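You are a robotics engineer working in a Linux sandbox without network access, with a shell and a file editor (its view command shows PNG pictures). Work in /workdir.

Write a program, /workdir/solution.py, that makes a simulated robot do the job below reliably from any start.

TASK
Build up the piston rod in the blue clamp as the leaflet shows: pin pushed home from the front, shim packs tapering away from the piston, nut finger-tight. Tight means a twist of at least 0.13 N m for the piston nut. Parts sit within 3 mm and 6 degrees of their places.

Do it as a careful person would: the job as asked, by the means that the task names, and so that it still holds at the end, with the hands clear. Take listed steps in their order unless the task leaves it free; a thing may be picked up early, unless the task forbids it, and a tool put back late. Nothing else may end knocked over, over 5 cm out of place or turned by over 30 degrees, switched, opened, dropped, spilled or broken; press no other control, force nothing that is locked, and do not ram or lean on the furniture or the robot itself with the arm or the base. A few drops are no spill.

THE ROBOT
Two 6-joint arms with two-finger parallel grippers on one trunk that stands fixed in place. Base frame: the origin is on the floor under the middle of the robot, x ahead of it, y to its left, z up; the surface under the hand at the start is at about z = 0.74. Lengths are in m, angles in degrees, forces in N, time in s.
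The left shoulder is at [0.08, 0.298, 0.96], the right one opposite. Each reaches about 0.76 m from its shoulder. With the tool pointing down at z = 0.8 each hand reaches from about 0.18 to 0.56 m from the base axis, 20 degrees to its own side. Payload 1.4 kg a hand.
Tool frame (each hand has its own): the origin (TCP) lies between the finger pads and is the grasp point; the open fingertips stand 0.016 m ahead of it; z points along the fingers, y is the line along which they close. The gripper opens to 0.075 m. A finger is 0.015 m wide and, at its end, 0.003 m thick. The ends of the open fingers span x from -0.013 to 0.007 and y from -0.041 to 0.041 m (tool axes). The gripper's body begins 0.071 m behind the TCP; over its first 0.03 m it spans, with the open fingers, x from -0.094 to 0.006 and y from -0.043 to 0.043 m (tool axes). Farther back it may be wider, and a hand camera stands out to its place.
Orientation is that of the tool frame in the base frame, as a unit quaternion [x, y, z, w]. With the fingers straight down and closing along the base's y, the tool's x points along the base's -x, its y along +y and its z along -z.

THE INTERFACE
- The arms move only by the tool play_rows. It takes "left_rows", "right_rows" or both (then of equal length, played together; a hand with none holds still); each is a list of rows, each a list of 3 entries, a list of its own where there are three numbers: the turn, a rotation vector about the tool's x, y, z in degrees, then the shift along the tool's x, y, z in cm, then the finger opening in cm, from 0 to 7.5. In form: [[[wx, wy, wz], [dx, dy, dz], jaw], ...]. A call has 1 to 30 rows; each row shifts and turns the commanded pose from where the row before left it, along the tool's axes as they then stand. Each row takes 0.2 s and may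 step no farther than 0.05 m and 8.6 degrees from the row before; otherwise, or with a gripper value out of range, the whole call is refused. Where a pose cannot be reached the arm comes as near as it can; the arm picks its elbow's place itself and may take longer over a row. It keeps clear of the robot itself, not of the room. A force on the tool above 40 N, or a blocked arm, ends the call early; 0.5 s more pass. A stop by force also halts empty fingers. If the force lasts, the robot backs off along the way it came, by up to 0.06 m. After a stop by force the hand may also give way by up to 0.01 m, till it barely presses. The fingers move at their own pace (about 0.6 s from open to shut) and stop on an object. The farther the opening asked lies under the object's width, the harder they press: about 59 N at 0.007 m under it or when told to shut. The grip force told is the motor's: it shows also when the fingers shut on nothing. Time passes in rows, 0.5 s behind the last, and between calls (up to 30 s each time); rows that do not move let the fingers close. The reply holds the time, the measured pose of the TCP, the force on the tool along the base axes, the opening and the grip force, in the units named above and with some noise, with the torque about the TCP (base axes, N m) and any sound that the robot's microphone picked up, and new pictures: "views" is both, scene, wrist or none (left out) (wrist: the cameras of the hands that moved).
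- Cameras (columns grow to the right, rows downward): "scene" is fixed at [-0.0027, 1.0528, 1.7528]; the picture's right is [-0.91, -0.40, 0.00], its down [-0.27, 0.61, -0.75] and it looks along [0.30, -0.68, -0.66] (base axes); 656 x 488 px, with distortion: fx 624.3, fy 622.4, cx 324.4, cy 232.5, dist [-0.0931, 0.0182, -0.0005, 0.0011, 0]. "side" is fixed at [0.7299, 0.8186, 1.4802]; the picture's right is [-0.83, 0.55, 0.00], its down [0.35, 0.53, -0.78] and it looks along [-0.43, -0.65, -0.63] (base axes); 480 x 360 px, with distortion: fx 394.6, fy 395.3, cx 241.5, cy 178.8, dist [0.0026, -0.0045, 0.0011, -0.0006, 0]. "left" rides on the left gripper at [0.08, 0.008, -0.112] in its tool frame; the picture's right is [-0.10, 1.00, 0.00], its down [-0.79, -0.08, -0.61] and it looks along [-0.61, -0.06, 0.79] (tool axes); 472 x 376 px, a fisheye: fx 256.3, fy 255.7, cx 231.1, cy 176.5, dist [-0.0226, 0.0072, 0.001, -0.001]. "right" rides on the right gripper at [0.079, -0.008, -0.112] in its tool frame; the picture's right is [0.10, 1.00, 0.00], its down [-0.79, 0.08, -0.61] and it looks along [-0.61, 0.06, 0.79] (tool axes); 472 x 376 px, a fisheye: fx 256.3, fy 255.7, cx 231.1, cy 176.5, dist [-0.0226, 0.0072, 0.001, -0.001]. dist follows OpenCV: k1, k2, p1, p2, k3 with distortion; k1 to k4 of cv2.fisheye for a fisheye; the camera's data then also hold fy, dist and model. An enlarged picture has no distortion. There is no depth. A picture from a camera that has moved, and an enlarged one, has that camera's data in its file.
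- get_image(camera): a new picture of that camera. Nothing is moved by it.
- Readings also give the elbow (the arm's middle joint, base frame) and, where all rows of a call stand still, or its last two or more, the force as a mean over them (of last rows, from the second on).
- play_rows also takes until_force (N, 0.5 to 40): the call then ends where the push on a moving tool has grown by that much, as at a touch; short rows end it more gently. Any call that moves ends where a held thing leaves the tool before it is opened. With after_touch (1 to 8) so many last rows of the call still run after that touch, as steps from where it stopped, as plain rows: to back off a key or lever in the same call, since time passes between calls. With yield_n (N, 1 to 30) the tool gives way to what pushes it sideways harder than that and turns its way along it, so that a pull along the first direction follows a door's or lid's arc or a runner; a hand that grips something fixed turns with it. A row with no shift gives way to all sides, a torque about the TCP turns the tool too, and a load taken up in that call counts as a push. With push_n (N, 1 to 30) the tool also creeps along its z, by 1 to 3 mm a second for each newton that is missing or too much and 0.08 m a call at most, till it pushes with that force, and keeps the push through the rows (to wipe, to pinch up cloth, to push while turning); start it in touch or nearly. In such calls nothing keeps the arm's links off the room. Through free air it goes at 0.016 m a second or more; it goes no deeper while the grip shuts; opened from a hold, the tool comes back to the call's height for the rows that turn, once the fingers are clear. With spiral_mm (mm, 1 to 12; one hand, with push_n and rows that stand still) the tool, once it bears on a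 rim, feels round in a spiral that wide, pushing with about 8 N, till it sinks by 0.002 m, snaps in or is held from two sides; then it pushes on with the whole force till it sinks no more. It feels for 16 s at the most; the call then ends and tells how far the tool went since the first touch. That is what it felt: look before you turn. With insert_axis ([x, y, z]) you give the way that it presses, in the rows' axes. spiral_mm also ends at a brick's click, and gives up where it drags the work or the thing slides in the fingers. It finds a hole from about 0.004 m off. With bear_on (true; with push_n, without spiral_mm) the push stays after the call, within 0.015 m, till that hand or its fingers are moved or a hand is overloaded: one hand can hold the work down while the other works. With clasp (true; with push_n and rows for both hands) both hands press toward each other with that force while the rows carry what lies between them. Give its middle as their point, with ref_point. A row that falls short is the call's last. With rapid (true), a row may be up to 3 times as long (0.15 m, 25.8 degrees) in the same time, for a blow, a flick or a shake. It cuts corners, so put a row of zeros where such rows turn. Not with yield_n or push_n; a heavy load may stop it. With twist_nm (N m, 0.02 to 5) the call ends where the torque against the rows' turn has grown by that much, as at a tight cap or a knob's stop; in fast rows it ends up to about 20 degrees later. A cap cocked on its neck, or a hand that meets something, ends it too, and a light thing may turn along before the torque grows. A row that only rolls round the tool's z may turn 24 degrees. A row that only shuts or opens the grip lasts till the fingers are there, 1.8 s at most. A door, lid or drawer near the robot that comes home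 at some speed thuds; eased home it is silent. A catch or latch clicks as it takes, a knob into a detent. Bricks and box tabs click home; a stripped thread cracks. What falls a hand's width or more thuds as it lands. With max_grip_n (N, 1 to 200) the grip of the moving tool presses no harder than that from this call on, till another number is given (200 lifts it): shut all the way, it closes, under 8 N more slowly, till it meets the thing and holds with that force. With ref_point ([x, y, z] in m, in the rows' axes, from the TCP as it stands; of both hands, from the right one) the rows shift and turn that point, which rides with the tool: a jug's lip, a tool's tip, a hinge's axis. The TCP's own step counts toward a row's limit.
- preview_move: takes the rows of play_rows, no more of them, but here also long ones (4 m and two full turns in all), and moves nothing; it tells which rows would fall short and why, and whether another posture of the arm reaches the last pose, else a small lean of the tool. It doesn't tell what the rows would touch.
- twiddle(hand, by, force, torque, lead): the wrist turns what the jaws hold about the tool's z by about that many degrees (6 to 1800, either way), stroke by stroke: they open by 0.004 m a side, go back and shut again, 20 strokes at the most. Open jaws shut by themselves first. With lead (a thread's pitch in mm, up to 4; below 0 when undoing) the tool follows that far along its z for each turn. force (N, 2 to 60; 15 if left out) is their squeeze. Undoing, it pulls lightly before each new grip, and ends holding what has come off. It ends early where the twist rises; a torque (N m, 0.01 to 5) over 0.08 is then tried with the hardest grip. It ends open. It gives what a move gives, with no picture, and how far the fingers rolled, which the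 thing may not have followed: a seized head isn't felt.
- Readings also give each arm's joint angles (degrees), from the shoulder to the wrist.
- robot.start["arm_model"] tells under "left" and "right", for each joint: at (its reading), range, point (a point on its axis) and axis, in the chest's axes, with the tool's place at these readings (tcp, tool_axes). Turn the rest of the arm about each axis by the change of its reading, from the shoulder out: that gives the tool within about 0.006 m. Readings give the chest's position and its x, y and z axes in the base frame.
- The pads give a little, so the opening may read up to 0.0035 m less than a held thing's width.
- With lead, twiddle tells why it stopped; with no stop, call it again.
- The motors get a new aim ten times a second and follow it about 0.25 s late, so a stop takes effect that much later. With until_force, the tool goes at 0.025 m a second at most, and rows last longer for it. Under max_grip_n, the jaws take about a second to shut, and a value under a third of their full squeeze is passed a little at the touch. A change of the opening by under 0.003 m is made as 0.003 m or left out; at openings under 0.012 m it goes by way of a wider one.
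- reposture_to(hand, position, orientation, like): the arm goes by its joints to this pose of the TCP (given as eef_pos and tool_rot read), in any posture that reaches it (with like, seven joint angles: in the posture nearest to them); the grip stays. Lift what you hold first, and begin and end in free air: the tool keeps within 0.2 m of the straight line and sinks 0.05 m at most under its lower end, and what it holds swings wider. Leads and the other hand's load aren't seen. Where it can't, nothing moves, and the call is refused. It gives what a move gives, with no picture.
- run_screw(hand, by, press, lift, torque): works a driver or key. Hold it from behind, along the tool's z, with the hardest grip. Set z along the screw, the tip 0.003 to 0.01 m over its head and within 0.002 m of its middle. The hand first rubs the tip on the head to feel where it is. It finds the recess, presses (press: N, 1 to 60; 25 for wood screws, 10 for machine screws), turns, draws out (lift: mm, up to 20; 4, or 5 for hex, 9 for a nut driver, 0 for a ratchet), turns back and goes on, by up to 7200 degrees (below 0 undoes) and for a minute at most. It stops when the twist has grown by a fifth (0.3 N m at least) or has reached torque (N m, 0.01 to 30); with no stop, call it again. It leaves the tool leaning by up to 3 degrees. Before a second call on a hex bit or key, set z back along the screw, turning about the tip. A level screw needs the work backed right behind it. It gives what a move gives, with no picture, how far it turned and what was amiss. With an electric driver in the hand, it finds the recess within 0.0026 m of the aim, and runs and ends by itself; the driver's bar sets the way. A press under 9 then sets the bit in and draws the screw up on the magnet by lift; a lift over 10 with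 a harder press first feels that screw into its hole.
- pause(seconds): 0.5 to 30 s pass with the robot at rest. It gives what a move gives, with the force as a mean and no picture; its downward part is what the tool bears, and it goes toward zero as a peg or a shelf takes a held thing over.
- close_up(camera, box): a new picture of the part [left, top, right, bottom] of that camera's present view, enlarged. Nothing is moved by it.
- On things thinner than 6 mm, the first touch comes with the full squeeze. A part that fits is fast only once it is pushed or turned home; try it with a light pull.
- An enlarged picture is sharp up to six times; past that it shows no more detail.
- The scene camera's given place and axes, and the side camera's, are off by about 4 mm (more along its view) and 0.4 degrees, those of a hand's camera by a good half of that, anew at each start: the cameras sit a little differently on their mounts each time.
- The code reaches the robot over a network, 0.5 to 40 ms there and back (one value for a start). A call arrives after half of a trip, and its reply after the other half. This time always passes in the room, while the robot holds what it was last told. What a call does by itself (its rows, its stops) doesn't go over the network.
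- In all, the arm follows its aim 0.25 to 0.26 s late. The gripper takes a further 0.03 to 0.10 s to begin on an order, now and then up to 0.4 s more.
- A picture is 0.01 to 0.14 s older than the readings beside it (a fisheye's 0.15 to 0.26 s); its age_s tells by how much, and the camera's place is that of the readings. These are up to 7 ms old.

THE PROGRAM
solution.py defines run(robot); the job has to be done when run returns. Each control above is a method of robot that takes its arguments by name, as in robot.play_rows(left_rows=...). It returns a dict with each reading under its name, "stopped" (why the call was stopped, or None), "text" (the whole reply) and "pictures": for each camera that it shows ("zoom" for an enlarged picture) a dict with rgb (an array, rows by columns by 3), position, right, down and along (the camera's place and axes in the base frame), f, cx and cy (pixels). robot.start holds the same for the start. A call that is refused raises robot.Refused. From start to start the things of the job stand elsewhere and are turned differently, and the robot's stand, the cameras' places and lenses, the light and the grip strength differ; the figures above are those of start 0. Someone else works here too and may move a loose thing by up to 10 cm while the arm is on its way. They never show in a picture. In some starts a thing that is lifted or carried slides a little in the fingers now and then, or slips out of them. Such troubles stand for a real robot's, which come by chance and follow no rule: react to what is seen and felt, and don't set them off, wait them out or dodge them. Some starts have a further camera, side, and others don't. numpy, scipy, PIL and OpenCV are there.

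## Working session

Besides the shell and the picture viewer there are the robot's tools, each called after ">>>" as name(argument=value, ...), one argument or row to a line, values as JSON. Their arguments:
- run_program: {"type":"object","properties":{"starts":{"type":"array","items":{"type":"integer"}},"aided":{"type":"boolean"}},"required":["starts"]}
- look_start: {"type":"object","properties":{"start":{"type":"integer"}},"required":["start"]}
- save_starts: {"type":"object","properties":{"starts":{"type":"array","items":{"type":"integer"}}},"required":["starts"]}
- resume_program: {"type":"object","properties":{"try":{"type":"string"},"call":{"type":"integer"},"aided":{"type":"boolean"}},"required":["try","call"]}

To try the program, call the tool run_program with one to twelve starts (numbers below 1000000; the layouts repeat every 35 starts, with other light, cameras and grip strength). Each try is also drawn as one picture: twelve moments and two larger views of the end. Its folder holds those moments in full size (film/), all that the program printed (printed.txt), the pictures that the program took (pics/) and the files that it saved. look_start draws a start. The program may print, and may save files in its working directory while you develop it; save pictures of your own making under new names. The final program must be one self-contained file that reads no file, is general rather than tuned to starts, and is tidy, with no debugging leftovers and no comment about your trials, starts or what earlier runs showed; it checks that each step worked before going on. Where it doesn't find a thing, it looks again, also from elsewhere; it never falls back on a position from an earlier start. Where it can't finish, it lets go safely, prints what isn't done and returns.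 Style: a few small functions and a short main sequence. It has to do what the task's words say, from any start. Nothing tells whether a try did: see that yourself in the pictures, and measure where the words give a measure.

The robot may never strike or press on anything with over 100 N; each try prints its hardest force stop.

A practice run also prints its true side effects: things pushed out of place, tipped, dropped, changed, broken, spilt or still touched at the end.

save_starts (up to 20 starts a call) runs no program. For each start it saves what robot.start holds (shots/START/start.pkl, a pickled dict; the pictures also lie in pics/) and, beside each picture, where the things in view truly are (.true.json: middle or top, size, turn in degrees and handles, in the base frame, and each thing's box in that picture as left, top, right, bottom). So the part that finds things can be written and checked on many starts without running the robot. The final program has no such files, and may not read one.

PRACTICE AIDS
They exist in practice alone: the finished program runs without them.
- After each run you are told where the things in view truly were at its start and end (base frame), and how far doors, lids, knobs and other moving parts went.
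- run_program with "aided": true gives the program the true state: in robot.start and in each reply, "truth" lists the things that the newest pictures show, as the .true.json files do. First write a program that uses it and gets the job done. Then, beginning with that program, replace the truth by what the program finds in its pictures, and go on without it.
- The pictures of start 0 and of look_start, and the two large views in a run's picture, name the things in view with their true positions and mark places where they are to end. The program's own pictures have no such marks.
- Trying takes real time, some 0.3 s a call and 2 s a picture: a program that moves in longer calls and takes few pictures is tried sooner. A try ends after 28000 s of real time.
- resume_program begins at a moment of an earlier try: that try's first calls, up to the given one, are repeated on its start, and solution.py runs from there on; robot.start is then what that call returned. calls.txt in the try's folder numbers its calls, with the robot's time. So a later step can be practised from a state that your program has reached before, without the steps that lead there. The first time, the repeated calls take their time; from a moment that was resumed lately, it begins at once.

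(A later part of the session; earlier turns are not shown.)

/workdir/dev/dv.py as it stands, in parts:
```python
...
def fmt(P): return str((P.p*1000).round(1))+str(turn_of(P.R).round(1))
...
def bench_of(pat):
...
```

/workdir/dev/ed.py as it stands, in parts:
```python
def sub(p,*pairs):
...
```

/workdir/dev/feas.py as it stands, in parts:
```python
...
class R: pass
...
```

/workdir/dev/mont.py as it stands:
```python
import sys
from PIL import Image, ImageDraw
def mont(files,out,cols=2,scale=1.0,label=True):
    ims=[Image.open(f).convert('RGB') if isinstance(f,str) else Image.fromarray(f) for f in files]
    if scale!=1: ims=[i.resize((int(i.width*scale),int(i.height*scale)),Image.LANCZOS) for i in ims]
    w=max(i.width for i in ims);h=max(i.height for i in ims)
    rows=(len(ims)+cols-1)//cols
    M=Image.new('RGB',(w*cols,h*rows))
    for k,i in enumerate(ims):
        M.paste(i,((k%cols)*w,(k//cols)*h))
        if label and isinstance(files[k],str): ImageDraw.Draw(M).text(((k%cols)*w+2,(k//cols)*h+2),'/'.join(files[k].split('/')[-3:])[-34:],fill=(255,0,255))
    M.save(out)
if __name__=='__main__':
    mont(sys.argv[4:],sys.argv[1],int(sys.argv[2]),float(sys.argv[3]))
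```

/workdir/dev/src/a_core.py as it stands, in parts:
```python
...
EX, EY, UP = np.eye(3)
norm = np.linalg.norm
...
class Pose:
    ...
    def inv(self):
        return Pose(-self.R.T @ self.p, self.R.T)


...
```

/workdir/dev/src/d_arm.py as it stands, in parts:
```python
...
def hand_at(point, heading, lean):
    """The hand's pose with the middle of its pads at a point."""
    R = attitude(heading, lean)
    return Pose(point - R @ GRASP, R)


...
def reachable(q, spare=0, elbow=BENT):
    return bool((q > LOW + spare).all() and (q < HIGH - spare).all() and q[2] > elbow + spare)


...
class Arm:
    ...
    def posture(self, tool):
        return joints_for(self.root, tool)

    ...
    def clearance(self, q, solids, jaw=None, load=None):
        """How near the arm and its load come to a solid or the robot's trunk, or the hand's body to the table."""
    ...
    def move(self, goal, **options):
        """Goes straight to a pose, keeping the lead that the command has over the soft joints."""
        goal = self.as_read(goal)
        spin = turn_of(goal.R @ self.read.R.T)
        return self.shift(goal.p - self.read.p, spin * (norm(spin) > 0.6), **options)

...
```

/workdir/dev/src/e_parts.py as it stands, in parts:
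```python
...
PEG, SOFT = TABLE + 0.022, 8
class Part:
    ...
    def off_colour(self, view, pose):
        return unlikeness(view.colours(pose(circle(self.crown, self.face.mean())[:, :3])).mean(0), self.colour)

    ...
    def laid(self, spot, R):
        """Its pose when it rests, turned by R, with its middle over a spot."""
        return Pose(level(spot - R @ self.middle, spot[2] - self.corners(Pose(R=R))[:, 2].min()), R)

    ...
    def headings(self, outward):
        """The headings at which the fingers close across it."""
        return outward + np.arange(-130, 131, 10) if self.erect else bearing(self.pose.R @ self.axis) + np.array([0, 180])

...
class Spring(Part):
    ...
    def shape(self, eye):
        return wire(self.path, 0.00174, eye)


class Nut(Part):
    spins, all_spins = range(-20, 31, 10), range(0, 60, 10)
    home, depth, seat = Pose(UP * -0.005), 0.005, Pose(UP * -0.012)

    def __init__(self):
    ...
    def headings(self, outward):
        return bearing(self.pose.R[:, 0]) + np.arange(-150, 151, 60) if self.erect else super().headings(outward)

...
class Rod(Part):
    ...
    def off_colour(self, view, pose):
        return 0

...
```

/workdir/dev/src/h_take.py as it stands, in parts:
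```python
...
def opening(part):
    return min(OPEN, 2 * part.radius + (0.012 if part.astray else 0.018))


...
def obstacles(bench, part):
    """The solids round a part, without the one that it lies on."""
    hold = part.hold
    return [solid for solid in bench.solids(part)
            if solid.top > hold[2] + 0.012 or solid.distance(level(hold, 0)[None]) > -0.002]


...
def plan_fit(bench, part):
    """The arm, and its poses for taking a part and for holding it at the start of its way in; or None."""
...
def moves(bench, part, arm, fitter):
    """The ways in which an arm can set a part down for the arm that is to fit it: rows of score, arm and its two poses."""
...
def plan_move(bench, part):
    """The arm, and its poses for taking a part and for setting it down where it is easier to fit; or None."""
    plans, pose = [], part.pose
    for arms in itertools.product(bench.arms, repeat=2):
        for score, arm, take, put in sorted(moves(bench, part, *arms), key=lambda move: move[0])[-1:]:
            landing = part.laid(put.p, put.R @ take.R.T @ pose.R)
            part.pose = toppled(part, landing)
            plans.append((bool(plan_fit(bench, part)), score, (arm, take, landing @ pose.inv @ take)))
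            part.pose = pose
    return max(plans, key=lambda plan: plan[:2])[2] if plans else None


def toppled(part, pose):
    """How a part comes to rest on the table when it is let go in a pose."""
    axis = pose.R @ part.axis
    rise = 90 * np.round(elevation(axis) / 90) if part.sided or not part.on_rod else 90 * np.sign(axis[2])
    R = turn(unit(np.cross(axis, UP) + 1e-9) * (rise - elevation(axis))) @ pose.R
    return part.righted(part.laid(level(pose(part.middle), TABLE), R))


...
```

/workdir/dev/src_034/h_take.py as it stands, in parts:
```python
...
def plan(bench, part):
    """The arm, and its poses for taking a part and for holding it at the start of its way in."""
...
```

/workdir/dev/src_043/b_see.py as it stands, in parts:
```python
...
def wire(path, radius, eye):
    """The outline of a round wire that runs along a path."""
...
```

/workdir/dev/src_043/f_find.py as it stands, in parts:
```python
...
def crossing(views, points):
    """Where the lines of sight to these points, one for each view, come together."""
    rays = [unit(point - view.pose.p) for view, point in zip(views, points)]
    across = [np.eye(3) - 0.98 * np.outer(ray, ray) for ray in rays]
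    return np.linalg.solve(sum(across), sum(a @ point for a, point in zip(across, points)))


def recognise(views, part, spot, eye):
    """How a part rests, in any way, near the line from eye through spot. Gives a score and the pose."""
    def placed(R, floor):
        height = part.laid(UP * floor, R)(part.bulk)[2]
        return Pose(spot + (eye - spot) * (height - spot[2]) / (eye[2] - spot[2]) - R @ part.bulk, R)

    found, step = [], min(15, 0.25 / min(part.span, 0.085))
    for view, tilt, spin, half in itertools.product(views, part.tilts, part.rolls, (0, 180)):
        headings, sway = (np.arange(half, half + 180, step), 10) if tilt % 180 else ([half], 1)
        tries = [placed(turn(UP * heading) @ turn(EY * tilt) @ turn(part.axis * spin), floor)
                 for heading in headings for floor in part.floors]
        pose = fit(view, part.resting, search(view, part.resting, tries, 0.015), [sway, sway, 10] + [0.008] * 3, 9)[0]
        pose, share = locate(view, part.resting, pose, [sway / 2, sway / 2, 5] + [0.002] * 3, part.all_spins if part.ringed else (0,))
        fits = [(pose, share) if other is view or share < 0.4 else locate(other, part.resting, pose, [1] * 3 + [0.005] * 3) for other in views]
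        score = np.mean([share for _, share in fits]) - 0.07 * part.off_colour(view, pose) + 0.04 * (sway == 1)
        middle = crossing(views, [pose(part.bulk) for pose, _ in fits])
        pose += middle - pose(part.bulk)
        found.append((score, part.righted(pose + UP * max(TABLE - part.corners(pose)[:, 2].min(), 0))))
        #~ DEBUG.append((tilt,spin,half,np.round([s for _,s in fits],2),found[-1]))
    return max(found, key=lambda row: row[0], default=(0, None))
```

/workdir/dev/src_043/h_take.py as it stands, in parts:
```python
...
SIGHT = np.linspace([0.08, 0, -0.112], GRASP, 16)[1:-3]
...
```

```bash
cd /workdir; ls runs | tail -12; ls runs/043_start99 | grep -v -E 'jpg|_tile|_near|_sight|_hand|_mark|_seat' | head -30; grep -n -E 'move|TROUBLE|seek|plan|==|DROP|round' runs/043_start99/log.txt | cut -c1-200 | head -50; cat dev/hooks.py | head -80
```

```text
042_start65
042_start66
042_start67
043_start107
043_start76
043_start83
043_start84
043_start85
043_start86
043_start90
043_start99
044_start0
0004_cal.pkl
0006_cal.pkl
0009_cal.pkl
0012_cal.pkl
0015_cal.pkl
0018_cal.pkl
0021_cal.pkl
0024_cal.pkl
0027_cal.pkl
0031_cal.pkl
0033_cal.pkl
0036_cal.pkl
0039_cal.pkl
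0042_cal.pkl
0045_cal.pkl
0048_cal.pkl
0051_cal.pkl
0054_cal.pkl
calls.txt
film
film.png
log.txt
pics
printed.txt
solution.py
state_seek190.pk
state_seek433.pk
state_seek560.pk
verbose.txt
8:== rod 0 #102 t=103 real=279 cpu=50
9: plan left lean 57 57 [ 17.  39. 108. -24.  -0.   0.] [-32.  31. 104.   4.  44. -39.] [0.5844 0.4582 0.8234] [0.5215 0.1296 0.8734]
24: DROP at row 2 of 11
27:TROUBLE it slipped out of the fingers #142 t=167 real=353 cpu=52
28:== rod 1 #142 t=167 real=353 cpu=52
31:STASH seek190 #190 t=209 real=471 cpu=92
34: seek w 0.77 [0.4053 0.4103 0.75  ] 2 score 0.55 (array([0.4022, 0.4037, 0.768 ]), 'tilt 97') #196 t=245 real=504 cpu=95
37: seek w 0.76 [0.52   0.4571 0.75  ] 2 score 0.84 (array([0.5138, 0.4477, 0.7594]), 'tilt 94') #202 t=254 real=520 cpu=99
38: move rod left lean -0 0 [18. 59. 66. 55.  0. -2.] [-28.  36. 109.  35.  -0.   2.] [0.4773 0.4341 0.767 ] [0.3448 0.1523 0.767 ]
43: move rod left lean -0 -0 [-28.  37. 109.  34.   0.   3.] [-28.  37. 109.  34.  -0.   2.] [0.345  0.1522 0.76  ] [0.3447 0.1523 0.76  ]
48: move rod left lean -0 -0 [-28.  37. 109.  33.   0.   2.] [-28.  37. 109.  34.  -0.   2.] [0.3445 0.1524 0.76  ] [0.3447 0.1523 0.76  ]
53: move rod left lean -0 -0 [-28.  37. 109.  34.   0.   2.] [-28.  37. 109.  34.  -0.   2.] [0.3453 0.152  0.76  ] [0.3447 0.1523 0.76  ]
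58: move rod left lean -0 -0 [-28.  37. 109.  34.   0.   2.] [-28.  37. 109.  34.  -0.   2.] [0.3448 0.1523 0.76  ] [0.3447 0.1523 0.76  ]
63: move rod left lean -0 -0 [-28.  37. 109.  34.   0.   2.] [-28.  37. 109.  34.  -0.   2.] [0.3447 0.1523 0.76  ] [0.3447 0.1523 0.76  ]
68:TROUBLE it could not be brought to hand #385 t=434 real=745 cpu=121
69:== rod 2 #385 t=434 real=745 cpu=121
72:STASH seek433 #433 t=477 real=845 cpu=160
75: seek w 0.73 [0.3046 0.1705 0.75  ] 2 score 0.38 (array([0.2876, 0.1557, 0.7518]), 'tilt 84') #440 t=521 real=887 cpu=165
78: seek w 0.46 [0.6255 0.4703 0.75  ] 2 score 0.53 (array([0.6089, 0.4633, 0.7635]), 'tilt 95') #446 t=532 real=902 cpu=169
81: seek w 0.45 [0.3178 0.3342 0.75  ] 2 score 0.36 (array([0.312 , 0.3268, 0.759 ]), 'tilt 94') #452 t=546 real=921 cpu=173
84: seek w 0.37 [0.2531 0.2071 0.75  ] 2 score 0.58 (array([0.26  , 0.2046, 0.7497]), 'tilt 90') #460 t=568 real=952 cpu=178
87: seek w 0.28 [0.6109 0.4978 0.75  ] 2 score 0.42 (array([0.6313, 0.4969, 0.7497]), 'tilt 89') #466 t=580 real=970 cpu=182
90: seek w 0.25 [0.301 0.36  0.75 ] 2 score 0.38 (array([0.2975, 0.367 , 0.7509]), 'tilt 89') #472 t=595 real=998 cpu=187
91: plan left lean -33 57 [-28.  59.  86.  69.   2.   2.] [ -6.  43.  79.  41. -55.  71.] [0.3017 0.1801 0.7578] [0.5278 0.1405 0.8735]
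97:TROUBLE the grip missed it #512 t=636 real=1039 cpu=188
98:== rod 3 #512 t=636 real=1039 cpu=188
101:STASH seek560 #560 t=679 real=1168 cpu=231
104: seek w 0.72 [0.2998 0.1855 0.75  ] 2 score 0.49 (array([0.2905, 0.194 , 0.7528]), 'tilt 83') #566 t=718 real=1200 cpu=235
107: seek w 0.47 [0.6243 0.4703 0.75  ] 2 score 0.54 (array([0.6029, 0.4658, 0.7758]), 'tilt 99') #573 t=732 real=1215 cpu=239
110: seek w 0.45 [0.3166 0.3354 0.75  ] 2 score 0.40 (array([0.3231, 0.3358, 0.7646]), 'tilt 82') #579 t=746 real=1235 cpu=243
113: seek w 0.19 [0.6001 0.3198 0.75  ] 2 score 0.41 (array([0.5891, 0.3212, 0.7525]), 'tilt 83') #585 t=757 real=1259 cpu=247
116: seek w 0.38 [0.2555 0.2095 0.75  ] 2 score 0.58 (array([0.2611, 0.207 , 0.7497]), 'tilt 90') #593 t=779 real=1286 cpu=252
119: seek w 0.17 [0.3406 0.3713 0.75  ] 2 score 0.40 (array([0.3464, 0.3628, 0.7636]), 'tilt 95') #599 t=794 real=1301 cpu=255
120: move rod left lean -25 -25 [-27.  51.  96.  59.   1.   3.] [-52.  48.  99.  43.  23.  66.] [0.3018 0.1831 0.7586] [0.3548 0.0919 0.7586]
125:TROUBLE it slipped out of the fingers #619 t=821 real=1338 cpu=260
import pickle, time
from PIL import Image
np.set_printoptions(precision=4,suppress=True,linewidth=200)
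_L=open('log.txt','a'); _N=[0]; TAG=['cal']; SAVE=[True]; DEBUG=[]; _T=[0,time.time(),time.process_time()]; BARE=False; DROP=[None]; TRUTH={}
def log(*a): print(*a,file=_L,flush=True)
def now(): return '#%d t=%d real=%d cpu=%d'%(_N[0],_T[0],time.time()-_T[1],time.process_time()-_T[2])
def fmt(P): return str((P.p*1000).round(1))+str(turn_of(P.R).round(1))
def skip(bench,part): return BARE and part.on_rod and part is not bench.nut and (bench.loose.append(bench.loose.pop(bench.loose.index(part))) or True)
def trial(bench,arm,put): pass
def lifting(arm): pass
class Spy:
    def __init__(s,r): s._r=r; s.start=r.start; s.Refused=r.Refused; s.last=r.start
    def __getattr__(s,n):
        f=getattr(s._r,n)
        def call(**k):
            drop=n=='play_rows' and DROP[0] is not None
            if drop:
                key=[a for a in k if a.endswith('_rows')][0];rows=k[key];j=int(DROP[0]*len(rows));DROP[0]=None
                k[key]=rows[:j]+[[a,b,6.5] for a,b,c in rows[j:j+3]];log(' DROP at row',j,'of',len(rows))
            r=f(**k);_N[0]+=1
            if drop:r['stopped']='injected: the held thing left the tool';log(' dropped near',r[key[:-5]+'_eef_pos'])
            for t in r.get('truth') or ():TRUTH[t['name'],t['size'][0],tuple(np.round(t['centre'],2))]=t
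            if 'left_eef_pos' in r:s.last=r;_T[0]=r['t']
            x=[l[:200] for l in r.get('text','').split('\n') if l and not l.startswith(('left_','right_','chest','t:','left joints','right joints','truth','stopped')) and 'stops so far' not in l]
            if n not in('close_up','get_image','preview_move') and (x or r.get('stopped')): log('  !#%d'%_N[0],n,{a:b for a,b in k.items() if 'rows' not in a},'STOP',r.get('stopped'),x)
            return r
        return call
_look=Arm.look
def _look2(self,point,half,*a,**k):
    v=_look(self,point,half,*a,**k);v.name='%04d_%s'%(_N[0],TAG[0])
    if SAVE[0]:
        pic=dict(v.lens,rgb=cv2.imencode('.jpg',v.rgb,[1,97,cv2.IMWRITE_JPEG_SAMPLING_FACTOR,cv2.IMWRITE_JPEG_SAMPLING_FACTOR_444])[1])
        pickle.dump(dict(pic=pic,cam=(v.pose.p,v.pose.R),tool=(self.tool.p,self.tool.R),w=self.width,point=point,arm=self.name,clear=np.packbits(v.clear),held=self.part and (self.held.p,self.held.R)),open(v.name+'.pkl','wb'))
    return v
Arm.look=_look2
_fit=fit
def fit(view,shape,pose,*a,**k):
    P,share=_fit(view,shape,pose,*a,**k)
    if hasattr(view,'name') and 'tile' not in view.name:
        d=view.__dict__.setdefault('dots',{});d[getattr(shape,'__qualname__','s')]=(traced(view,shape,P)[1],share)
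        im=(255*(view.rgb/255)**.8).astype(np.uint8)
        for i,(px,sh) in enumerate(d.values()):
            c=[(255,0,0),(0,255,0),(255,255,0)][i%3]
            for u in px:cv2.circle(im,(int(u[0]*16),int(u[1]*16)),17,c,-1,shift=4)
            cv2.putText(im,'%.2f'%sh,(5+70*i,460),0,.7,c,2)
        Image.fromarray(im).save(view.name+'.jpg',quality=80)
    return P,share
def show(arm,tag='',goal=None):
    t=arm.tool;r=arm.robot.last
    log(tag,'#%d'%_N[0],*(['err',((t.p-goal.p)*1000).round(1),'rot',turn_of(t.R@goal.R.T).round(1)] if goal else [t.p]),'F',arm.force,'w',arm.width,r[arm.name+'_grasp_force'])
def stash(b,name):
    r=b.arms[0].robot
    def enc(o):
        if isinstance(o,(Pose,Solid,Part,Arm,Bench)):return ('@',type(o).__name__,id(o),{k:enc(v) for k,v in o.__dict__.items() if k not in('robot','lens','first_views')})
        if isinstance(o,(list,tuple)):return type(o)(enc(v) for v in o)
        if isinstance(o,dict):return ('%',[(enc(k),enc(v)) for k,v in o.items()])
        return o
    pickle.dump((enc(b),_N[0],[dict(a.lens,rgb=np.zeros(a.lens['rgb'].shape,np.uint8)) for a in b.arms]),open(f'state_{name}.pk','wb'));log('STASH',name,now())
def revive(robot):
    import base64,zlib
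    e,n,L=pickle.loads(zlib.decompress(base64.b64decode(STATE)));_N[0]=n;seen={}
    def dec(o):
        if isinstance(o,tuple) and len(o)==4 and isinstance(o[0],str) and o[0]=='@':
            if o[2] not in seen:
                x=seen[o[2]]=object.__new__(globals()[o[1]]);x.__dict__.update({k:dec(v) for k,v in o[3].items()})
            return seen[o[2]]
        if isinstance(o,tuple) and len(o)==2 and isinstance(o[0],str) and o[0]=='%':return {dec(k):dec(v) for k,v in o[1]}
        if isinstance(o,(list,tuple)):return type(o)(dec(v) for v in o)
        return o
    b=dec(e)
    for a,l in zip(b.arms,L):a.robot=robot;a.lens=l;a.note(robot.start)
    return b
_play=Arm.play;_V=open('verbose.txt','a')
def _play2(self,poses,**o):
    a=self.read.p;c=self.aim.p;r=_play(self,poses,**o)
    print('#%d'%_N[0],self.name[0],TAG[0],'cmd',((poses[-1].p-c)*1e3).round(1),'went',((self.read.p-a)*1e3).round(1),'lead',((self.aim.p-self.read.p)*1e3).round(1),'F',self.force,'w',self.width,self.robot.last[self.name+'_grasp_force'],'T',self.torque,file=_V,flush=True)
    return r
Arm.play=_play2
import traceback
_run=run
```

```bash
cd /workdir/dev; cat dv.py | head -90; cat feas.py; cat z5.py; cat y0.py; cat build.py
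```

```text
import glob,pickle,sys,time
from PIL import Image
DEBUG=[]
TAG=['']
def log(*a):pass
def now():return ''
def show(*a):pass
def fmt(P): return str((P.p*1000).round(1))+str(turn_of(P.R).round(1))
exec(''.join(open(f).read() for f in sorted(glob.glob('/workdir/dev/src/*.py'))).replace('#~ ',''))
from mont import mont
np.set_printoptions(precision=4,suppress=True,linewidth=200)
def load(n):
    d=pickle.load(open(n if n.startswith('/') else '/workdir/runs/'+n+'.pkl','rb'))
    if 'pic' in d and d['pic']['rgb'].ndim<3:d['pic']['rgb']=cv2.imdecode(d['pic']['rgb'],1)
    return d
def drawn(view,*pairs):
    im=(255*(view.rgb/255)**.75).astype(np.uint8)
    for k,(shape,pose) in enumerate(pairs):
        for u in traced(view,shape,pose)[1]:cv2.circle(im,(int(u[0]*16),int(u[1]*16)),15,[(255,0,0),(0,255,0),(255,255,0)][k%3],-1,shift=4)
    return im

def view_of(n):
    d=load(n);v=View(d['pic'],Pose(*d['cam']));v.d=d;v.tool=Pose(*d['tool'])
    if 'clear' in d:v.clear=np.unpackbits(d['clear'])[:v.clear.size].reshape(v.clear.shape)
    return v
def files(run,pat): return sorted(glob.glob(f'/workdir/runs/{run}/{pat}.pkl') or glob.glob(f'/workdir/runs/{run}*/{pat}.pkl'))
def measure(v,shape,pose,w=3):
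    pts,px,nn=traced(v,shape,pose);st=np.arange(-w,w+.01,.25)
    e=contrast(v,px[:,None]+st[:,None]*nn[:,None],nn[:,None]*.7);k=e.argmax(1)
    return st[k],e.max(1),px
def multi(views,make,x0,pose0,scale,rigid=False,its=6,w0=8,tilt=.3):
    """fits shape parameters x and one pose per view (or one for all)"""
    x=np.array(x0,float);poses=list(pose0);n=len(x)
    for w in np.geomspace(w0,1.5,its):
        rows=[];rhs=[]
        for i,v in enumerate(views):
            sh=make(x);pts,px,nn=traced(v,sh,poses[i]);g,c,_=measure(v,sh,poses[i],w);wt=np.clip((c-.15)/.5,0,1)/(1+(g/(.5*w))**2)*(abs(g)<w-.3)
            J=np.zeros((len(px),n+6*len(views)))
            for k in range(n):
                y=x.copy();y[k]+=.15;p2,q2,n2=traced(v,make(y),poses[i]);j=np.argmin(norm(px[:,None]-q2[None],axis=-1)+20*(1-abs(nn@n2.T)),1)
                J[:,k]=np.clip(((q2[j]-px)*(n2[j]*np.sign((n2[j]*nn).sum(1))[:,None]+nn)/2).sum(1)/.15,-20,20)
            P=poses[i];mv=[np.cross(a,pts-P.p)*np.pi/180 for a in np.eye(3)]+list(np.eye(3)*.001);o=n+(0 if rigid else 6*i)
            J[:,o:o+6]=np.array([((v.project(pts+1e-3*m)-px)*nn).sum(1)*1e3 for m in mv]).T
            rows.append(J*wt[:,None]);rhs.append(g*wt)
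        A=np.vstack(rows);b=np.concatenate(rhs);D=np.r_[1/np.array(scale,float),np.tile([1/tilt,1/tilt,.1,.05,.05,.05],len(views))]
        d=np.linalg.lstsq(np.vstack([A,np.diag(D)]),np.r_[b,D*np.r_[np.array(x0)-x,np.zeros(6*len(views))]],rcond=None)[0];x=x+d[:n]
        for i in range(len(views)):
            e=d[n+(0 if rigid else 6*i):][:6];poses[i]=Pose(poses[i].p+e[3:]*.001,turn(e[:3])@poses[i].R)
    return x,poses,np.sqrt(np.mean((b-A@d)**2))
def bench_of(pat):
    e,n,L=pickle.load(open(glob.glob('/workdir/runs/'+pat)[0],'rb'));seen={}
    def dec(o):
        if isinstance(o,tuple) and len(o)==4 and isinstance(o[0],str) and o[0]=='@':
            if o[2] not in seen:
                x=seen[o[2]]=object.__new__(globals()[o[1]]);x.__dict__.update({k:dec(v) for k,v in o[3].items()})
            return seen[o[2]]
        if isinstance(o,tuple) and len(o)==2 and isinstance(o[0],str) and o[0]=='%':return {dec(k):dec(v) for k,v in o[1]}
        if isinstance(o,(list,tuple)):return type(o)(dec(v) for v in o)
        return o
    b=dec(e);b.__dict__.setdefault("leaflet",b.clamp+EX*.2)
    for a,l in zip(b.arms,L):a.lens=l
    return b
from t_tiles import *
import json
C=json.load(open('clamps.json'))
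LF=json.load(open('leaflets.json'))
class R: pass
def layout(s,shift=np.zeros(3)):
    r=R();r.start=start(s);b=Bench(r);P=places(s);P['nut washer']=P['small black washer']
    P['rod']=P['pin']@Pin.socket
    b.loose.remove(b.nut);b.clamp=b.clamp+shift
    for p in b.loose:
        p.pose=P[p.name]+shift

    l=LF.get(str(s),[.2,0,0]);b.leaflet=b.clamp@Pose([l[0],l[1],0],turn(UP*l[2]))
    b.note_stands();return b
ln=lambda t:round(-elevation(t.R[:,0]))
def steps(b,p):
    o=''
    for k in range(4):
        d=plan_fit(b,p)
        if d:return o+d[0].name[0]+('%d'%ln(d[2]) if ln(d[2])!=45 else '')
        try:a,tk,put=plan_move(b,p)
        except TypeError:
            try:a,tk,way=plan_drag(b,p)
            except Trouble:return o+'%s:NONE(%.2f,%.2f)'%(p.name,*p.pose.p[:2])
            q=a.posture(tk);o+='[drag %s %s%.0f roll %.0f way %s]'%(p.name,a.name[0],90+elevation(tk.R[:,2]),q[5],(way[:2]*1e3).round());p.pose=p.pose+way*.8;continue
        o+='[%s %s%d>%d]'%(p.name if not k else '',a.name[0],ln(tk),ln(put));L=put@tk.inv@p.pose;p.on_stand=False;p.pose=toppled(p,L)
    return o+'LOOP'
if __name__=='__main__':
  for s in map(int,sys.argv[1:]):
    b=layout(s,np.array([-.008,0,0]));out=[];t=time.time()
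    for p in list(b.loose):
        out.append(steps(b,p));b.note_fitted(p)
    print(s,b.clamp.p[:2],' '.join(out),'t %.0f'%(time.time()-t),flush=True)
NAMES={'spring':'top-out spring','piston':'banded piston','rod':'eyed piston rod','pin':'clamp pin'}
COUNT,P_DROP,P_PIN,P_ROD,P_SLIDE=4,1.,0,.5,.7
SLIDE=[0];_rng=[None];_dropped=set()
def trial(bench,arm,put):
    part=arm.part
    if part in _dropped or _rng[0].uniform()>(P_ROD if part is bench.rod else P_PIN if part is bench.pin else P_DROP):_dropped.add(part);return
    _dropped.add(part)
    for other in bench.arms:
        if other is not arm:other.park(bench.solids())
    DROP[0]=_rng[0].uniform(.1,.9)
_skip=[0];_glide=Arm.glide;_shift=Arm.shift
def lifting(arm):
    part=arm.part
    if part.name=='rod' and SLIDE[0]:
        log(' SLIDE',SLIDE[0]);arm.part=None;arm.grip(.02);arm.shift(UP*SLIDE[0]);arm.grip(0);arm.part=part;SLIDE[0]=0;_skip[0]=2*(_rng[0].uniform()<.7);log(' skip',_skip[0])
def _g(self,*a,**k):
    if _skip[0]:_skip[0]-=1
    else:return _glide(self,*a,**k)
def _s(self,*a,**k):
    if _skip[0]:_skip[0]-=1
    else:return _shift(self,*a,**k)
Arm.glide=_g;Arm.shift=_s
_seek=Bench.seek
def _seek2(self,part,views):
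    for t in TRUTH.values():
        if t['name']==NAMES.get(part.name,part.name) or ('shim' in part.name and 'shim' in t['name'] and abs(t['size'][0]-part.width)<.0007):log(' truth',t['centre'],t['tilt'],t['foot_top_z'])
    stash(self,'seek%d'%_N[0]);return _seek(self,part,views)
Bench.seek=_seek2
_survey=Bench.survey
def _survey2(self):TRUTH.clear();_survey(self)
Bench.survey=_survey2
def build(bench):
    bench.arms[1].park([UNKNOWN])
    bench.clamp = measure_arms(bench.arms, bench.clamp)
    bench.survey();rng=_rng[0]=np.random.default_rng(int(bench.clamp.p[0]*1e6))
    rest=bench.loose[2:];far=[k for k,p in enumerate(rest) if p.pose and not plan_fit(bench,p)];_dropped.update(rest[k] for k in far);chosen=[rest[k] for k in sorted(set(list(rng.permutation(len(rest))[:max(COUNT-len(far),0)])+far))]
    if rng.uniform()<P_SLIDE:SLIDE[0]=rng.uniform(.015,.06)
    top=SEAT;last=None;low=rest[:8]
    for part in bench.loose[:2]+chosen:
        if time.time()-_T[1]>LIMIT:break
        if part.on_rod and part is not bench.nut:
            part.recess*=bool(last and last.name=='seal head')
            if part not in low:top=max(top,SHOULDER)
            top-=part.recess;part.home,part.depth=Pose(UP*(top-TIP)),TIP-top
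        bench.loose.remove(part);bench.loose.insert(0,part)
        try:
            install(bench,part);log('DONE',part.name,now())
            if part.on_rod:top+=part.height;last=part
        except Exception as t:
            log('FAILED',t if isinstance(t,Trouble) else 'CRASH '+traceback.format_exc(),now());let_go(bench)
            if part is bench.rod:raise
            bench.loose.remove(part)
LIMIT=2400
ATTEMPTS=4
_install=install;_fails=[]
def install(bench,part):
    if _T[0]>3300 or len(_fails)>1 or time.time()-_T[1]>6500: raise Trouble('dev limit')
    try:_install(bench,part)
    except Trouble as t:
        log('FAILED',t,now());_fails.append(part.name);stash(bench,'fail'+part.name.replace(' ',''))
        if not part.on_rod or part is bench.nut:raise
        part.pose=None;bench.loose.remove(part)
        for p in bench.loose:
            if p.name in('stop plate','nut'):break
            p.home=p.home+UP*-part.height;p.depth+=part.height
def screw_nut_down(bench,f=screw_nut_down):
    if _fails:raise Trouble('skipped '+str(_fails))
    f(bench)
import sys,glob,base64,zlib,re
s=''.join(open(f).read() for f in sorted(glob.glob('/workdir/dev/src/*.py')))
if len(sys.argv)>1:
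    s=s.replace('#~ ','')+'\n'+open('/workdir/dev/hooks.py').read()
    for a in sys.argv[1:]:
        if a.endswith('.pk'): s+='\nSTATE=%r\n'%base64.b64encode(zlib.compress(open(glob.glob('/workdir/runs/'+a)[0],'rb').read()))
        else: s+='\n'+open('/workdir/dev/'+a).read()
else: s=re.sub(r'(?m)^ *#~ .*\n','',s)
open('/workdir/solution.py','w').write(s.rstrip('\n')+'\n')
compile(s,'solution.py','exec')
```

```bash
cd /workdir/dev; cat > t_lying.py <<'E'
from dv import *
b=bench_of('043_start99/state_seek433.pk')
for p in b.loose:p.__dict__.setdefault('placed',False)
b.__dict__.setdefault('snags',[])
rod=b.rod
print(b.clamp.p,fmt(rod.pose),rod.pose.R[:,2],rod.pose.R[:,0],rod.hold)
print([ (p.name,p.pose.p.round(2)) for p in b.loose if p.pose and p.pose.p[0]<.42])
for arm in b.arms:
  for lean in rod.leans:
    hold, solids = rod.hold, obstacles(b, rod)
    for h in rod.headings(0):
        t=hand_at(hold,h,lean);q=arm.posture(t)
        if reachable(q,0,20):print(arm.name,lean,round(h),q.round(),[round(arm.clearance(q,[s],opening(rod),SIGHT),4) for s in solids if arm.clearance(q,[s],opening(rod),SIGHT)<arm.clearance(q,[],opening(rod),SIGHT)],arm.clearance(q,[],opening(rod),SIGHT))
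t=time.time();print(plan_fit(b,rod),time.time()-t)
t=time.time();print(plan_move(b,rod),time.time()-t)
E
python3 t_lying.py; sed -n 38,48p ../runs/043_start99/log.txt | cut -c1-160
```

```text
[0.5285 0.1328 0.74  ] [400.3 120.4 749.3][-110.6   30.5  111.1] [-0.867   0.4984 -0.    ] [-0.0084 -0.0147 -0.9999] [0.343  0.1533 0.7495]
[('rod', array([0.4 , 0.12, 0.75])), ('end cover', array([0.32, 0.57, 0.74])), ('seal head', array([0.41, 0.27, 0.74])), ('seal keeper', array([ 0.42, -0.08,  0.76])), ('spring collar', array([0.33, 0.48, 0.74])), ('piston', array([0.33, 0.36, 0.74])), ('medium silver shims', array([ 0.41, -0.01,  0.76]))]
left -33 330 [-28.  71.  60.  82.   1.   1.] [np.float64(0.0134), np.float64(0.0007)] 0.02256630392610948
left -30 330 [-28.  67.  66.  78.   1.   2.] [np.float64(0.0162), np.float64(0.0239), np.float64(0.0076)] 0.02908107040843189
left -27 330 [-28.  63.  71.  73.   1.   2.] [np.float64(0.0168), np.float64(0.0326), np.float64(0.0285), np.float64(0.0141)] 0.03553394374635532
None 0.014940738677978516
(<dv.Arm object at 0x7f669a54cad0>, <dv.Pose object at 0x7f669a1e8b90>, <dv.Pose object at 0x7f669a1b8830>) 3.3784279823303223
 move rod left lean -0 0 [18. 59. 66. 55.  0. -2.] [-28.  36. 109.  35.  -0.   2.] [0.4773 0.4341 0.767 ] [0.3448 0.1523 0.767 ]
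 sight [1.8 2.  2.8][0.3 0.4 0.1] 0.88 col 0.0
 sight [-0.  -0.   0.2][ 0.  -1.1 -0. ] 0.72 col 0.0
 grip #215 err [-0.2 -0.4  0. ] rot [0.3 0.1 0.3] F [-0.6 -0.7 -0.2] w 0.0132 50.6
 down #232 err [ 0.7 -1.6 -4.6] rot [ 0.3 -0.  -0.3] F [ 1.7 -0.4 -1.4] w 0.0135 50.8
 move rod left lean -0 -0 [-28.  37. 109.  34.   0.   3.] [-28.  37. 109.  34.  -0.   2.] [0.345  0.1522 0.76  ] [0.3447 0.1523 0.76  ]
 sight [-1.  -0.2 -1. ][-0.2  1.6 -0.8] 0.88 col 0.0
 sight [-0.1  0.4  0.7][-0.2 -0.4  0. ] 0.73 col 0.0
 grip #246 err [ 0.1 -0.2  1.4] rot [-0.2 -0.1 -0.1] F [-0.5 -1.  -0.7] w 0.0132 51.2
 down #264 err [1.2 0.  0.4] rot [-0.3 -0.3  0.5] F [-0.1 -0.9 -2.4] w 0.0132 51.0
 move rod left lean -0 -0 [-28.  37. 109.  33.   0.   2.] [-28.  37. 109.  34.  -0.   2.] [0.3445 0.1524 0.76  ] [0.3447 0.1523 0.76  ]
```

```bash
cd /workdir; grep -n -E 'TROUBLE|seek|truth|DROP|FAILED|cal right' runs/043_start107/log.txt | cut -c1-170 | sed -n 1,60p
```

```text
4:cal right True 8 [0.5237 0.1381 0.74  ] [ 0.3  0.8 -0.5  0.4  0.5 -0.1]
75: DROP at row 5 of 9
78:TROUBLE it slipped out of the fingers #325 t=357 real=619 cpu=66
81: truth [0.38, 0.279, 0.751] 90 [0.736, 0.767]
82:STASH seek373 #373 t=401 real=691 cpu=86
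85: seek w 0.70 [0.3765 0.285  0.75  ] 2 score 0.85 (array([0.3674, 0.2876, 0.7516]), 'tilt 90') #379 t=428 real=741 cpu=112
111: DROP at row 6 of 10
114:TROUBLE it slipped out of the fingers #476 t=558 real=918 cpu=122
117:STASH seek524 #524 t=602 real=1000 cpu=142
120: seek w 0.26 [0.5054 0.14   0.75  ] 2 score 0.36 (array([0.4952, 0.155 , 0.7726]), 'tilt 46') #531 t=637 real=1033 cpu=148
123: seek w 0.00 [ 0.5205 -0.1146  0.7639] 2 score 0.12 (array([ 0.526 , -0.1188,  0.7512]), 'tilt 71') #538 t=656 real=1054 cpu=153
126: seek w 0.17 [0.5186 0.1537 0.75  ] 2 score 0.50 (array([0.5031, 0.1654, 0.7853]), 'tilt 90') #545 t=672 real=1079 cpu=159
129: seek w 0.14 [0.3178 0.261  0.75  ] 2 score 0.51 (array([0.33  , 0.255 , 0.7513]), 'tilt 0') #553 t=697 real=1107 cpu=164
132: seek w 0.13 [0.52   0.4163 0.75  ] 2 score 0.33 (array([0.5118, 0.4159, 0.7709]), 'tilt 43') #559 t=709 real=1133 cpu=170
135: seek w 0.11 [0.4862 0.1429 0.75  ] 2 score 0.40 (array([0.4511, 0.1542, 0.8187]), 'tilt 89') #566 t=728 real=1163 cpu=175
137:STASH seek614 #614 t=788 real=1275 cpu=201
140: seek w 0.26 [0.5054 0.14   0.75  ] 2 score 0.37 (array([0.468 , 0.169 , 0.8095]), 'tilt 71') #621 t=829 real=1319 cpu=208
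142: seek w 0.10 [0.5162 0.1154 0.75  ] 1 score 0.58 (array([0.4772, 0.1313, 0.8166]), 'tilt 90') #625 t=842 real=1332 cpu=210
145: seek w 0.09 [0.5524 0.4187 0.75  ] 2 score 0.11 (array([0.5508, 0.4138, 0.7512]), 'tilt 70') #632 t=855 real=1345 cpu=213
148: seek w 0.17 [0.5186 0.1537 0.75  ] 2 score 0.49 (array([0.504 , 0.1636, 0.7841]), 'tilt 90') #638 t=868 real=1360 cpu=218
150: seek w 0.07 [0.5708 0.15   0.75  ] 1 score 0.55 (array([0.5757, 0.1293, 0.7549]), 'tilt 2') #641 t=874 real=1367 cpu=220
153: seek w 0.15 [0.5356 0.315  0.75  ] 2 score 0.22 (array([0.5271, 0.3277, 0.7523]), 'tilt 90') #647 t=883 real=1382 cpu=224
156:TROUBLE it is no longer where it was #651 t=897 real=1397 cpu=228
159:STASH seek699 #699 t=941 real=1458 cpu=247
162: seek w 0.00 [0.4772 0.1313 0.8166] 2 score 0.32 (array([0.4931, 0.1417, 0.8063]), 'tilt 40') #706 t=972 real=1490 cpu=253
165: seek w 0.15 [0.3166 0.261  0.75  ] 2 score 0.42 (array([0.3328, 0.2561, 0.7505]), 'tilt 1') #713 t=990 real=1515 cpu=258
168: seek w 0.13 [0.52   0.4163 0.75  ] 2 score 0.36 (array([0.5144, 0.424 , 0.7656]), 'tilt 42') #719 t=1002 real=1536 cpu=263
171: seek w 0.25 [0.5042 0.14   0.75  ] 2 score 0.33 (array([0.4747, 0.1593, 0.81  ]), 'tilt 55') #725 t=1018 real=1558 cpu=268
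174: seek w 0.06 [0.15   0.5769 0.75  ] 2 score 0.22 (array([0.1612, 0.5408, 0.8063]), 'tilt 24') #731 t=1035 real=1579 cpu=273
177: seek w 0.05 [0.5893 0.3366 0.75  ] 2 score 0.16 (array([0.5734, 0.3457, 0.7515]), 'tilt 84') #737 t=1048 real=1594 cpu=277
179:STASH seek785 #785 t=1106 real=1674 cpu=302
181: seek w 0.06 [0.5588 0.1308 0.75  ] 1 score 0.67 (array([0.506 , 0.0836, 0.8103]), 'tilt 90') #788 t=1135 real=1699 cpu=305
184: seek w 0.05 [0.1531 0.6801 0.75  ] 2 score 0.14 (array([0.1454, 0.6618, 0.8178]), 'tilt 88') #795 t=1148 real=1715 cpu=310
186: seek w 0.10 [0.5162 0.1154 0.75  ] 1 score 0.56 (array([0.4806, 0.1271, 0.8162]), 'tilt 64') #799 t=1162 real=1728 cpu=312
189: seek w 0.05 [0.3214 0.24   0.75  ] 2 score 0.37 (array([0.3311, 0.2509, 0.7483]), 'tilt 7') #806 t=1177 real=1747 cpu=317
191: seek w 0.05 [0.5816 0.1021 0.75  ] 1 score 0.55 (array([0.5849, 0.1071, 0.7411]), 'tilt 0') #810 t=1190 real=1759 cpu=319
194: seek w 0.05 [ 0.45  -0.257  0.75 ] 2 score 0.46 (array([ 0.4387, -0.2602,  0.7568]), 'tilt 26') #816 t=1199 real=1772 cpu=325
197:TROUBLE it is no longer where it was #820 t=1216 real=1791 cpu=329
200:STASH seek868 #868 t=1261 real=1853 cpu=348
203: seek w 0.00 [0.506  0.0836 0.8103] 2 score 0.44 (array([0.506 , 0.0989, 0.8115]), 'tilt 48') #875 t=1292 real=1878 cpu=353
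206: seek w 0.05 [0.4838 0.101  0.75  ] 2 score 0.24 (array([0.4817, 0.1158, 0.7537]), 'tilt 27') #883 t=1312 real=1897 cpu=357
209: seek w 0.09 [0.5524 0.4187 0.75  ] 2 score 0.24 (array([0.5526, 0.4301, 0.7484]), 'tilt 42') #890 t=1328 real=1915 cpu=362
212: seek w 0.04 [ 0.5809 -0.196   0.75  ] 2 score 0.23 (array([ 0.559 , -0.1809,  0.7512]), 'tilt 57') #897 t=1342 real=1934 cpu=366
215: seek w 0.15 [0.5368 0.315  0.75  ] 2 score 0.13 (array([0.5426, 0.3165, 0.7515]), 'tilt 89') #904 t=1356 real=1950 cpu=370
218: seek w 0.14 [0.3166 0.2587 0.75  ] 2 score 0.50 (array([0.3303, 0.2542, 0.7511]), 'tilt 1') #912 t=1378 real=1974 cpu=375
220:STASH seek960 #960 t=1437 real=2055 cpu=402
222: seek w 0.07 [0.572 0.15  0.75 ] 1 score 0.53 (array([0.5744, 0.1294, 0.7562]), 'tilt 2') #963 t=1468 real=2077 cpu=404
225: seek w 0.03 [ 0.2423 -0.0273  0.75  ] 2 score 0.14 (array([ 0.2449, -0.0255,  0.7571]), 'tilt 88') #971 t=1487 real=2096 cpu=409
228: seek w 0.03 [ 0.2315 -0.3506  0.75  ] 2 score 0.10 (array([ 0.2457, -0.3438,  0.7515]), 'tilt 89') #978 t=1507 real=2120 cpu=414
230: seek w 0.03 [0.6681 0.5176 0.75  ] 1 score 0.37 (array([0.6148, 0.5059, 0.8079]), 'tilt 0') #982 t=1518 real=2131 cpu=416
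233: seek w 0.03 [0.4718 0.3809 0.75  ] 2 score 0.15 (array([0.4721, 0.3887, 0.7755]), 'tilt 90') #988 t=1527 real=2146 cpu=421
236: seek w 0.13 [0.52   0.4163 0.75  ] 2 score 0.43 (array([0.5116, 0.422 , 0.7592]), 'tilt 39') #994 t=1538 real=2158 cpu=425
238:TROUBLE it was not found #998 t=1548 real=2166 cpu=426
239:FAILED small blue shims: it was not found #998 t=1548 real=2166 cpu=426
245: DROP at row 7 of 11
248:TROUBLE it slipped out of the fingers #1013 t=1566 real=2184 cpu=426
251:STASH seek1061 #1061 t=1610 real=2241 cpu=443
254: seek w 0.84 [0.3717 0.0986 0.75  ] 2 score 0.80 (array([0.3739, 0.1012, 0.7475]), 'tilt 2') #1068 t=1638 real=2269 cpu=452
```

```bash
cd /workdir/dev; cp -r src src_044; cat > /tmp/e1.py <<'E'
from ed import sub
sub('f_find.py',("""        score = np.mean([share for _, share in fits]) - 0.07 * part.off_colour(view, pose) + 0.04 * (sway == 1)
        middle = crossing(views, [pose(part.bulk) for pose, _ in fits])
""","""        middle = crossing(views, [pose(part.bulk) for pose, _ in fits])
        score = np.mean([share for _, share in fits]) - 0.07 * part.off_colour(view, pose)
        score += 0.04 * (sway == 1) - 0.1 * (middle[2] > PEG + part.span)
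"""),('''    """How a part rests, in any way, near the line from eye through spot. Gives a score and the pose."""''',
'''    """How a part rests, in any way but rather flat and low, near the line from eye through spot. Gives a score and the pose."""'''))
sub('e_parts.py',("""        return wire(self.path, 0.00174, eye)
""","""        return wire(self.path, 0.00174, eye)

    @property
    def hold(self):
        \"\"\"Far out the hand leans most, and has to stay higher to keep its camera clear.\"\"\"
        return super().hold + UP * 0.007 * (self.erect and norm(self.pose.p[:2]) > 0.7)
"""))
sub('h_take.py',("""    plans, pose = [], part.pose
    for arms in itertools.product(bench.arms, repeat=2):
        for score, arm, take, put in sorted(moves(bench, part, *arms), key=lambda move: move[0])[-1:]:
            landing = part.laid(put.p, put.R @ take.R.T @ pose.R)
            part.pose = toppled(part, landing)
            plans.append((bool(plan_fit(bench, part)), score, (arm, take, landing @ pose.inv @ take)))
            part.pose = pose
    return max(plans, key=lambda plan: plan[:2])[2] if plans else None
""","""    outcomes, plans, pose = {}, [], part.pose
    choice = [move for arms in itertools.product(bench.arms, repeat=2) for move in moves(bench, part, *arms)]
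    for _, arm, take, put in sorted(choice, key=lambda move: -move[0]):
        outcomes.setdefault((*put.p, *np.round(2 * put.R @ take.R.T @ pose.R @ part.axis)), (arm, take, put))
    for arm, take, put in list(outcomes.values())[:14]:
        landing = part.laid(put.p, put.R @ take.R.T @ pose.R)
        plans.append((arm, take, landing @ pose.inv @ take))
        part.pose = toppled(part, landing)
        fits, part.pose = plan_fit(bench, part), pose
        if fits:
            return plans[-1]
    return plans[0] if plans else None
"""))
E
python3 - < /tmp/e1.py; cat >> t_lying.py <<'E'
a,tk,put=plan_move(b,rod);print(a.name,a.posture(tk).round(),a.posture(put).round(),put.p)
rod.pose=toppled(rod,put@tk.inv@rod.pose);print(rod.pose.R[:,2],plan_fit(b,rod))
E
python3 t_lying.py | tail -4; python3 feas.py 2 6 13 14 15 16 20 29 33
```

```text
None 0.014899969100952148
(<dv.Arm object at 0x7f8365438ad0>, <dv.Pose object at 0x7f83650ab410>, <dv.Pose object at 0x7f83650a5910>) 3.5516445636749268
left [-28.  51.  89.  55.   0.   2.] [-20.  40. 109.  33. -15. -80.] [0.3603 0.1014 0.7591]
[-0.5   -0.866  0.   ] (<dv.Arm object at 0x7f8365438ad0>, <dv.Pose object at 0x7f836509d550>, <dv.Pose object at 0x7f836509c3b0>)
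2 [0.518 0.133] l57 l38 l l [end cover r49>49]l l50 l l l l r56 l r56 l l l r56 l t 10
6 [0.38  0.031] l57 l17 l l r l l l r [spring collar l-35>-35]l r r l50 r l l r r t 14
13 [0.425 0.079] l57 l19 r l r [seal head l-25>-25]l r l r r r r40 r r r l r l t 11
14 [0.512 0.043] l57 l38 l l l l l l [drag spring l45 roll -87 way [-75.  27.]]l l r r l l l l r l t 8
15 [0.371 0.082] l57 l17 l r r l r l r l r l r [piston l-25>-25]l l l l l t 13
16 [0.515 0.088] l57 l38 r50 [bump rubber l52>49]l l l l l l [drag spring collar l58 roll -48 way [-80.   0.]][ l49>49]l r50 r50 r50 l r50 l r50 r50 t 19
20 [0.365 0.079] l57 l17 l [bump rubber l-25>-25]l r l [rod seal l-25>-25]l l l l l r40 l l r l r r t 24
29 [0.515 0.148] l57 l38 l l l l l l l l l40 l40 l l l40 l l50 l t 5
33 [ 0.467 -0.014] l57 l38 r l l l l r r l r r40 r r r l r r t 5
```

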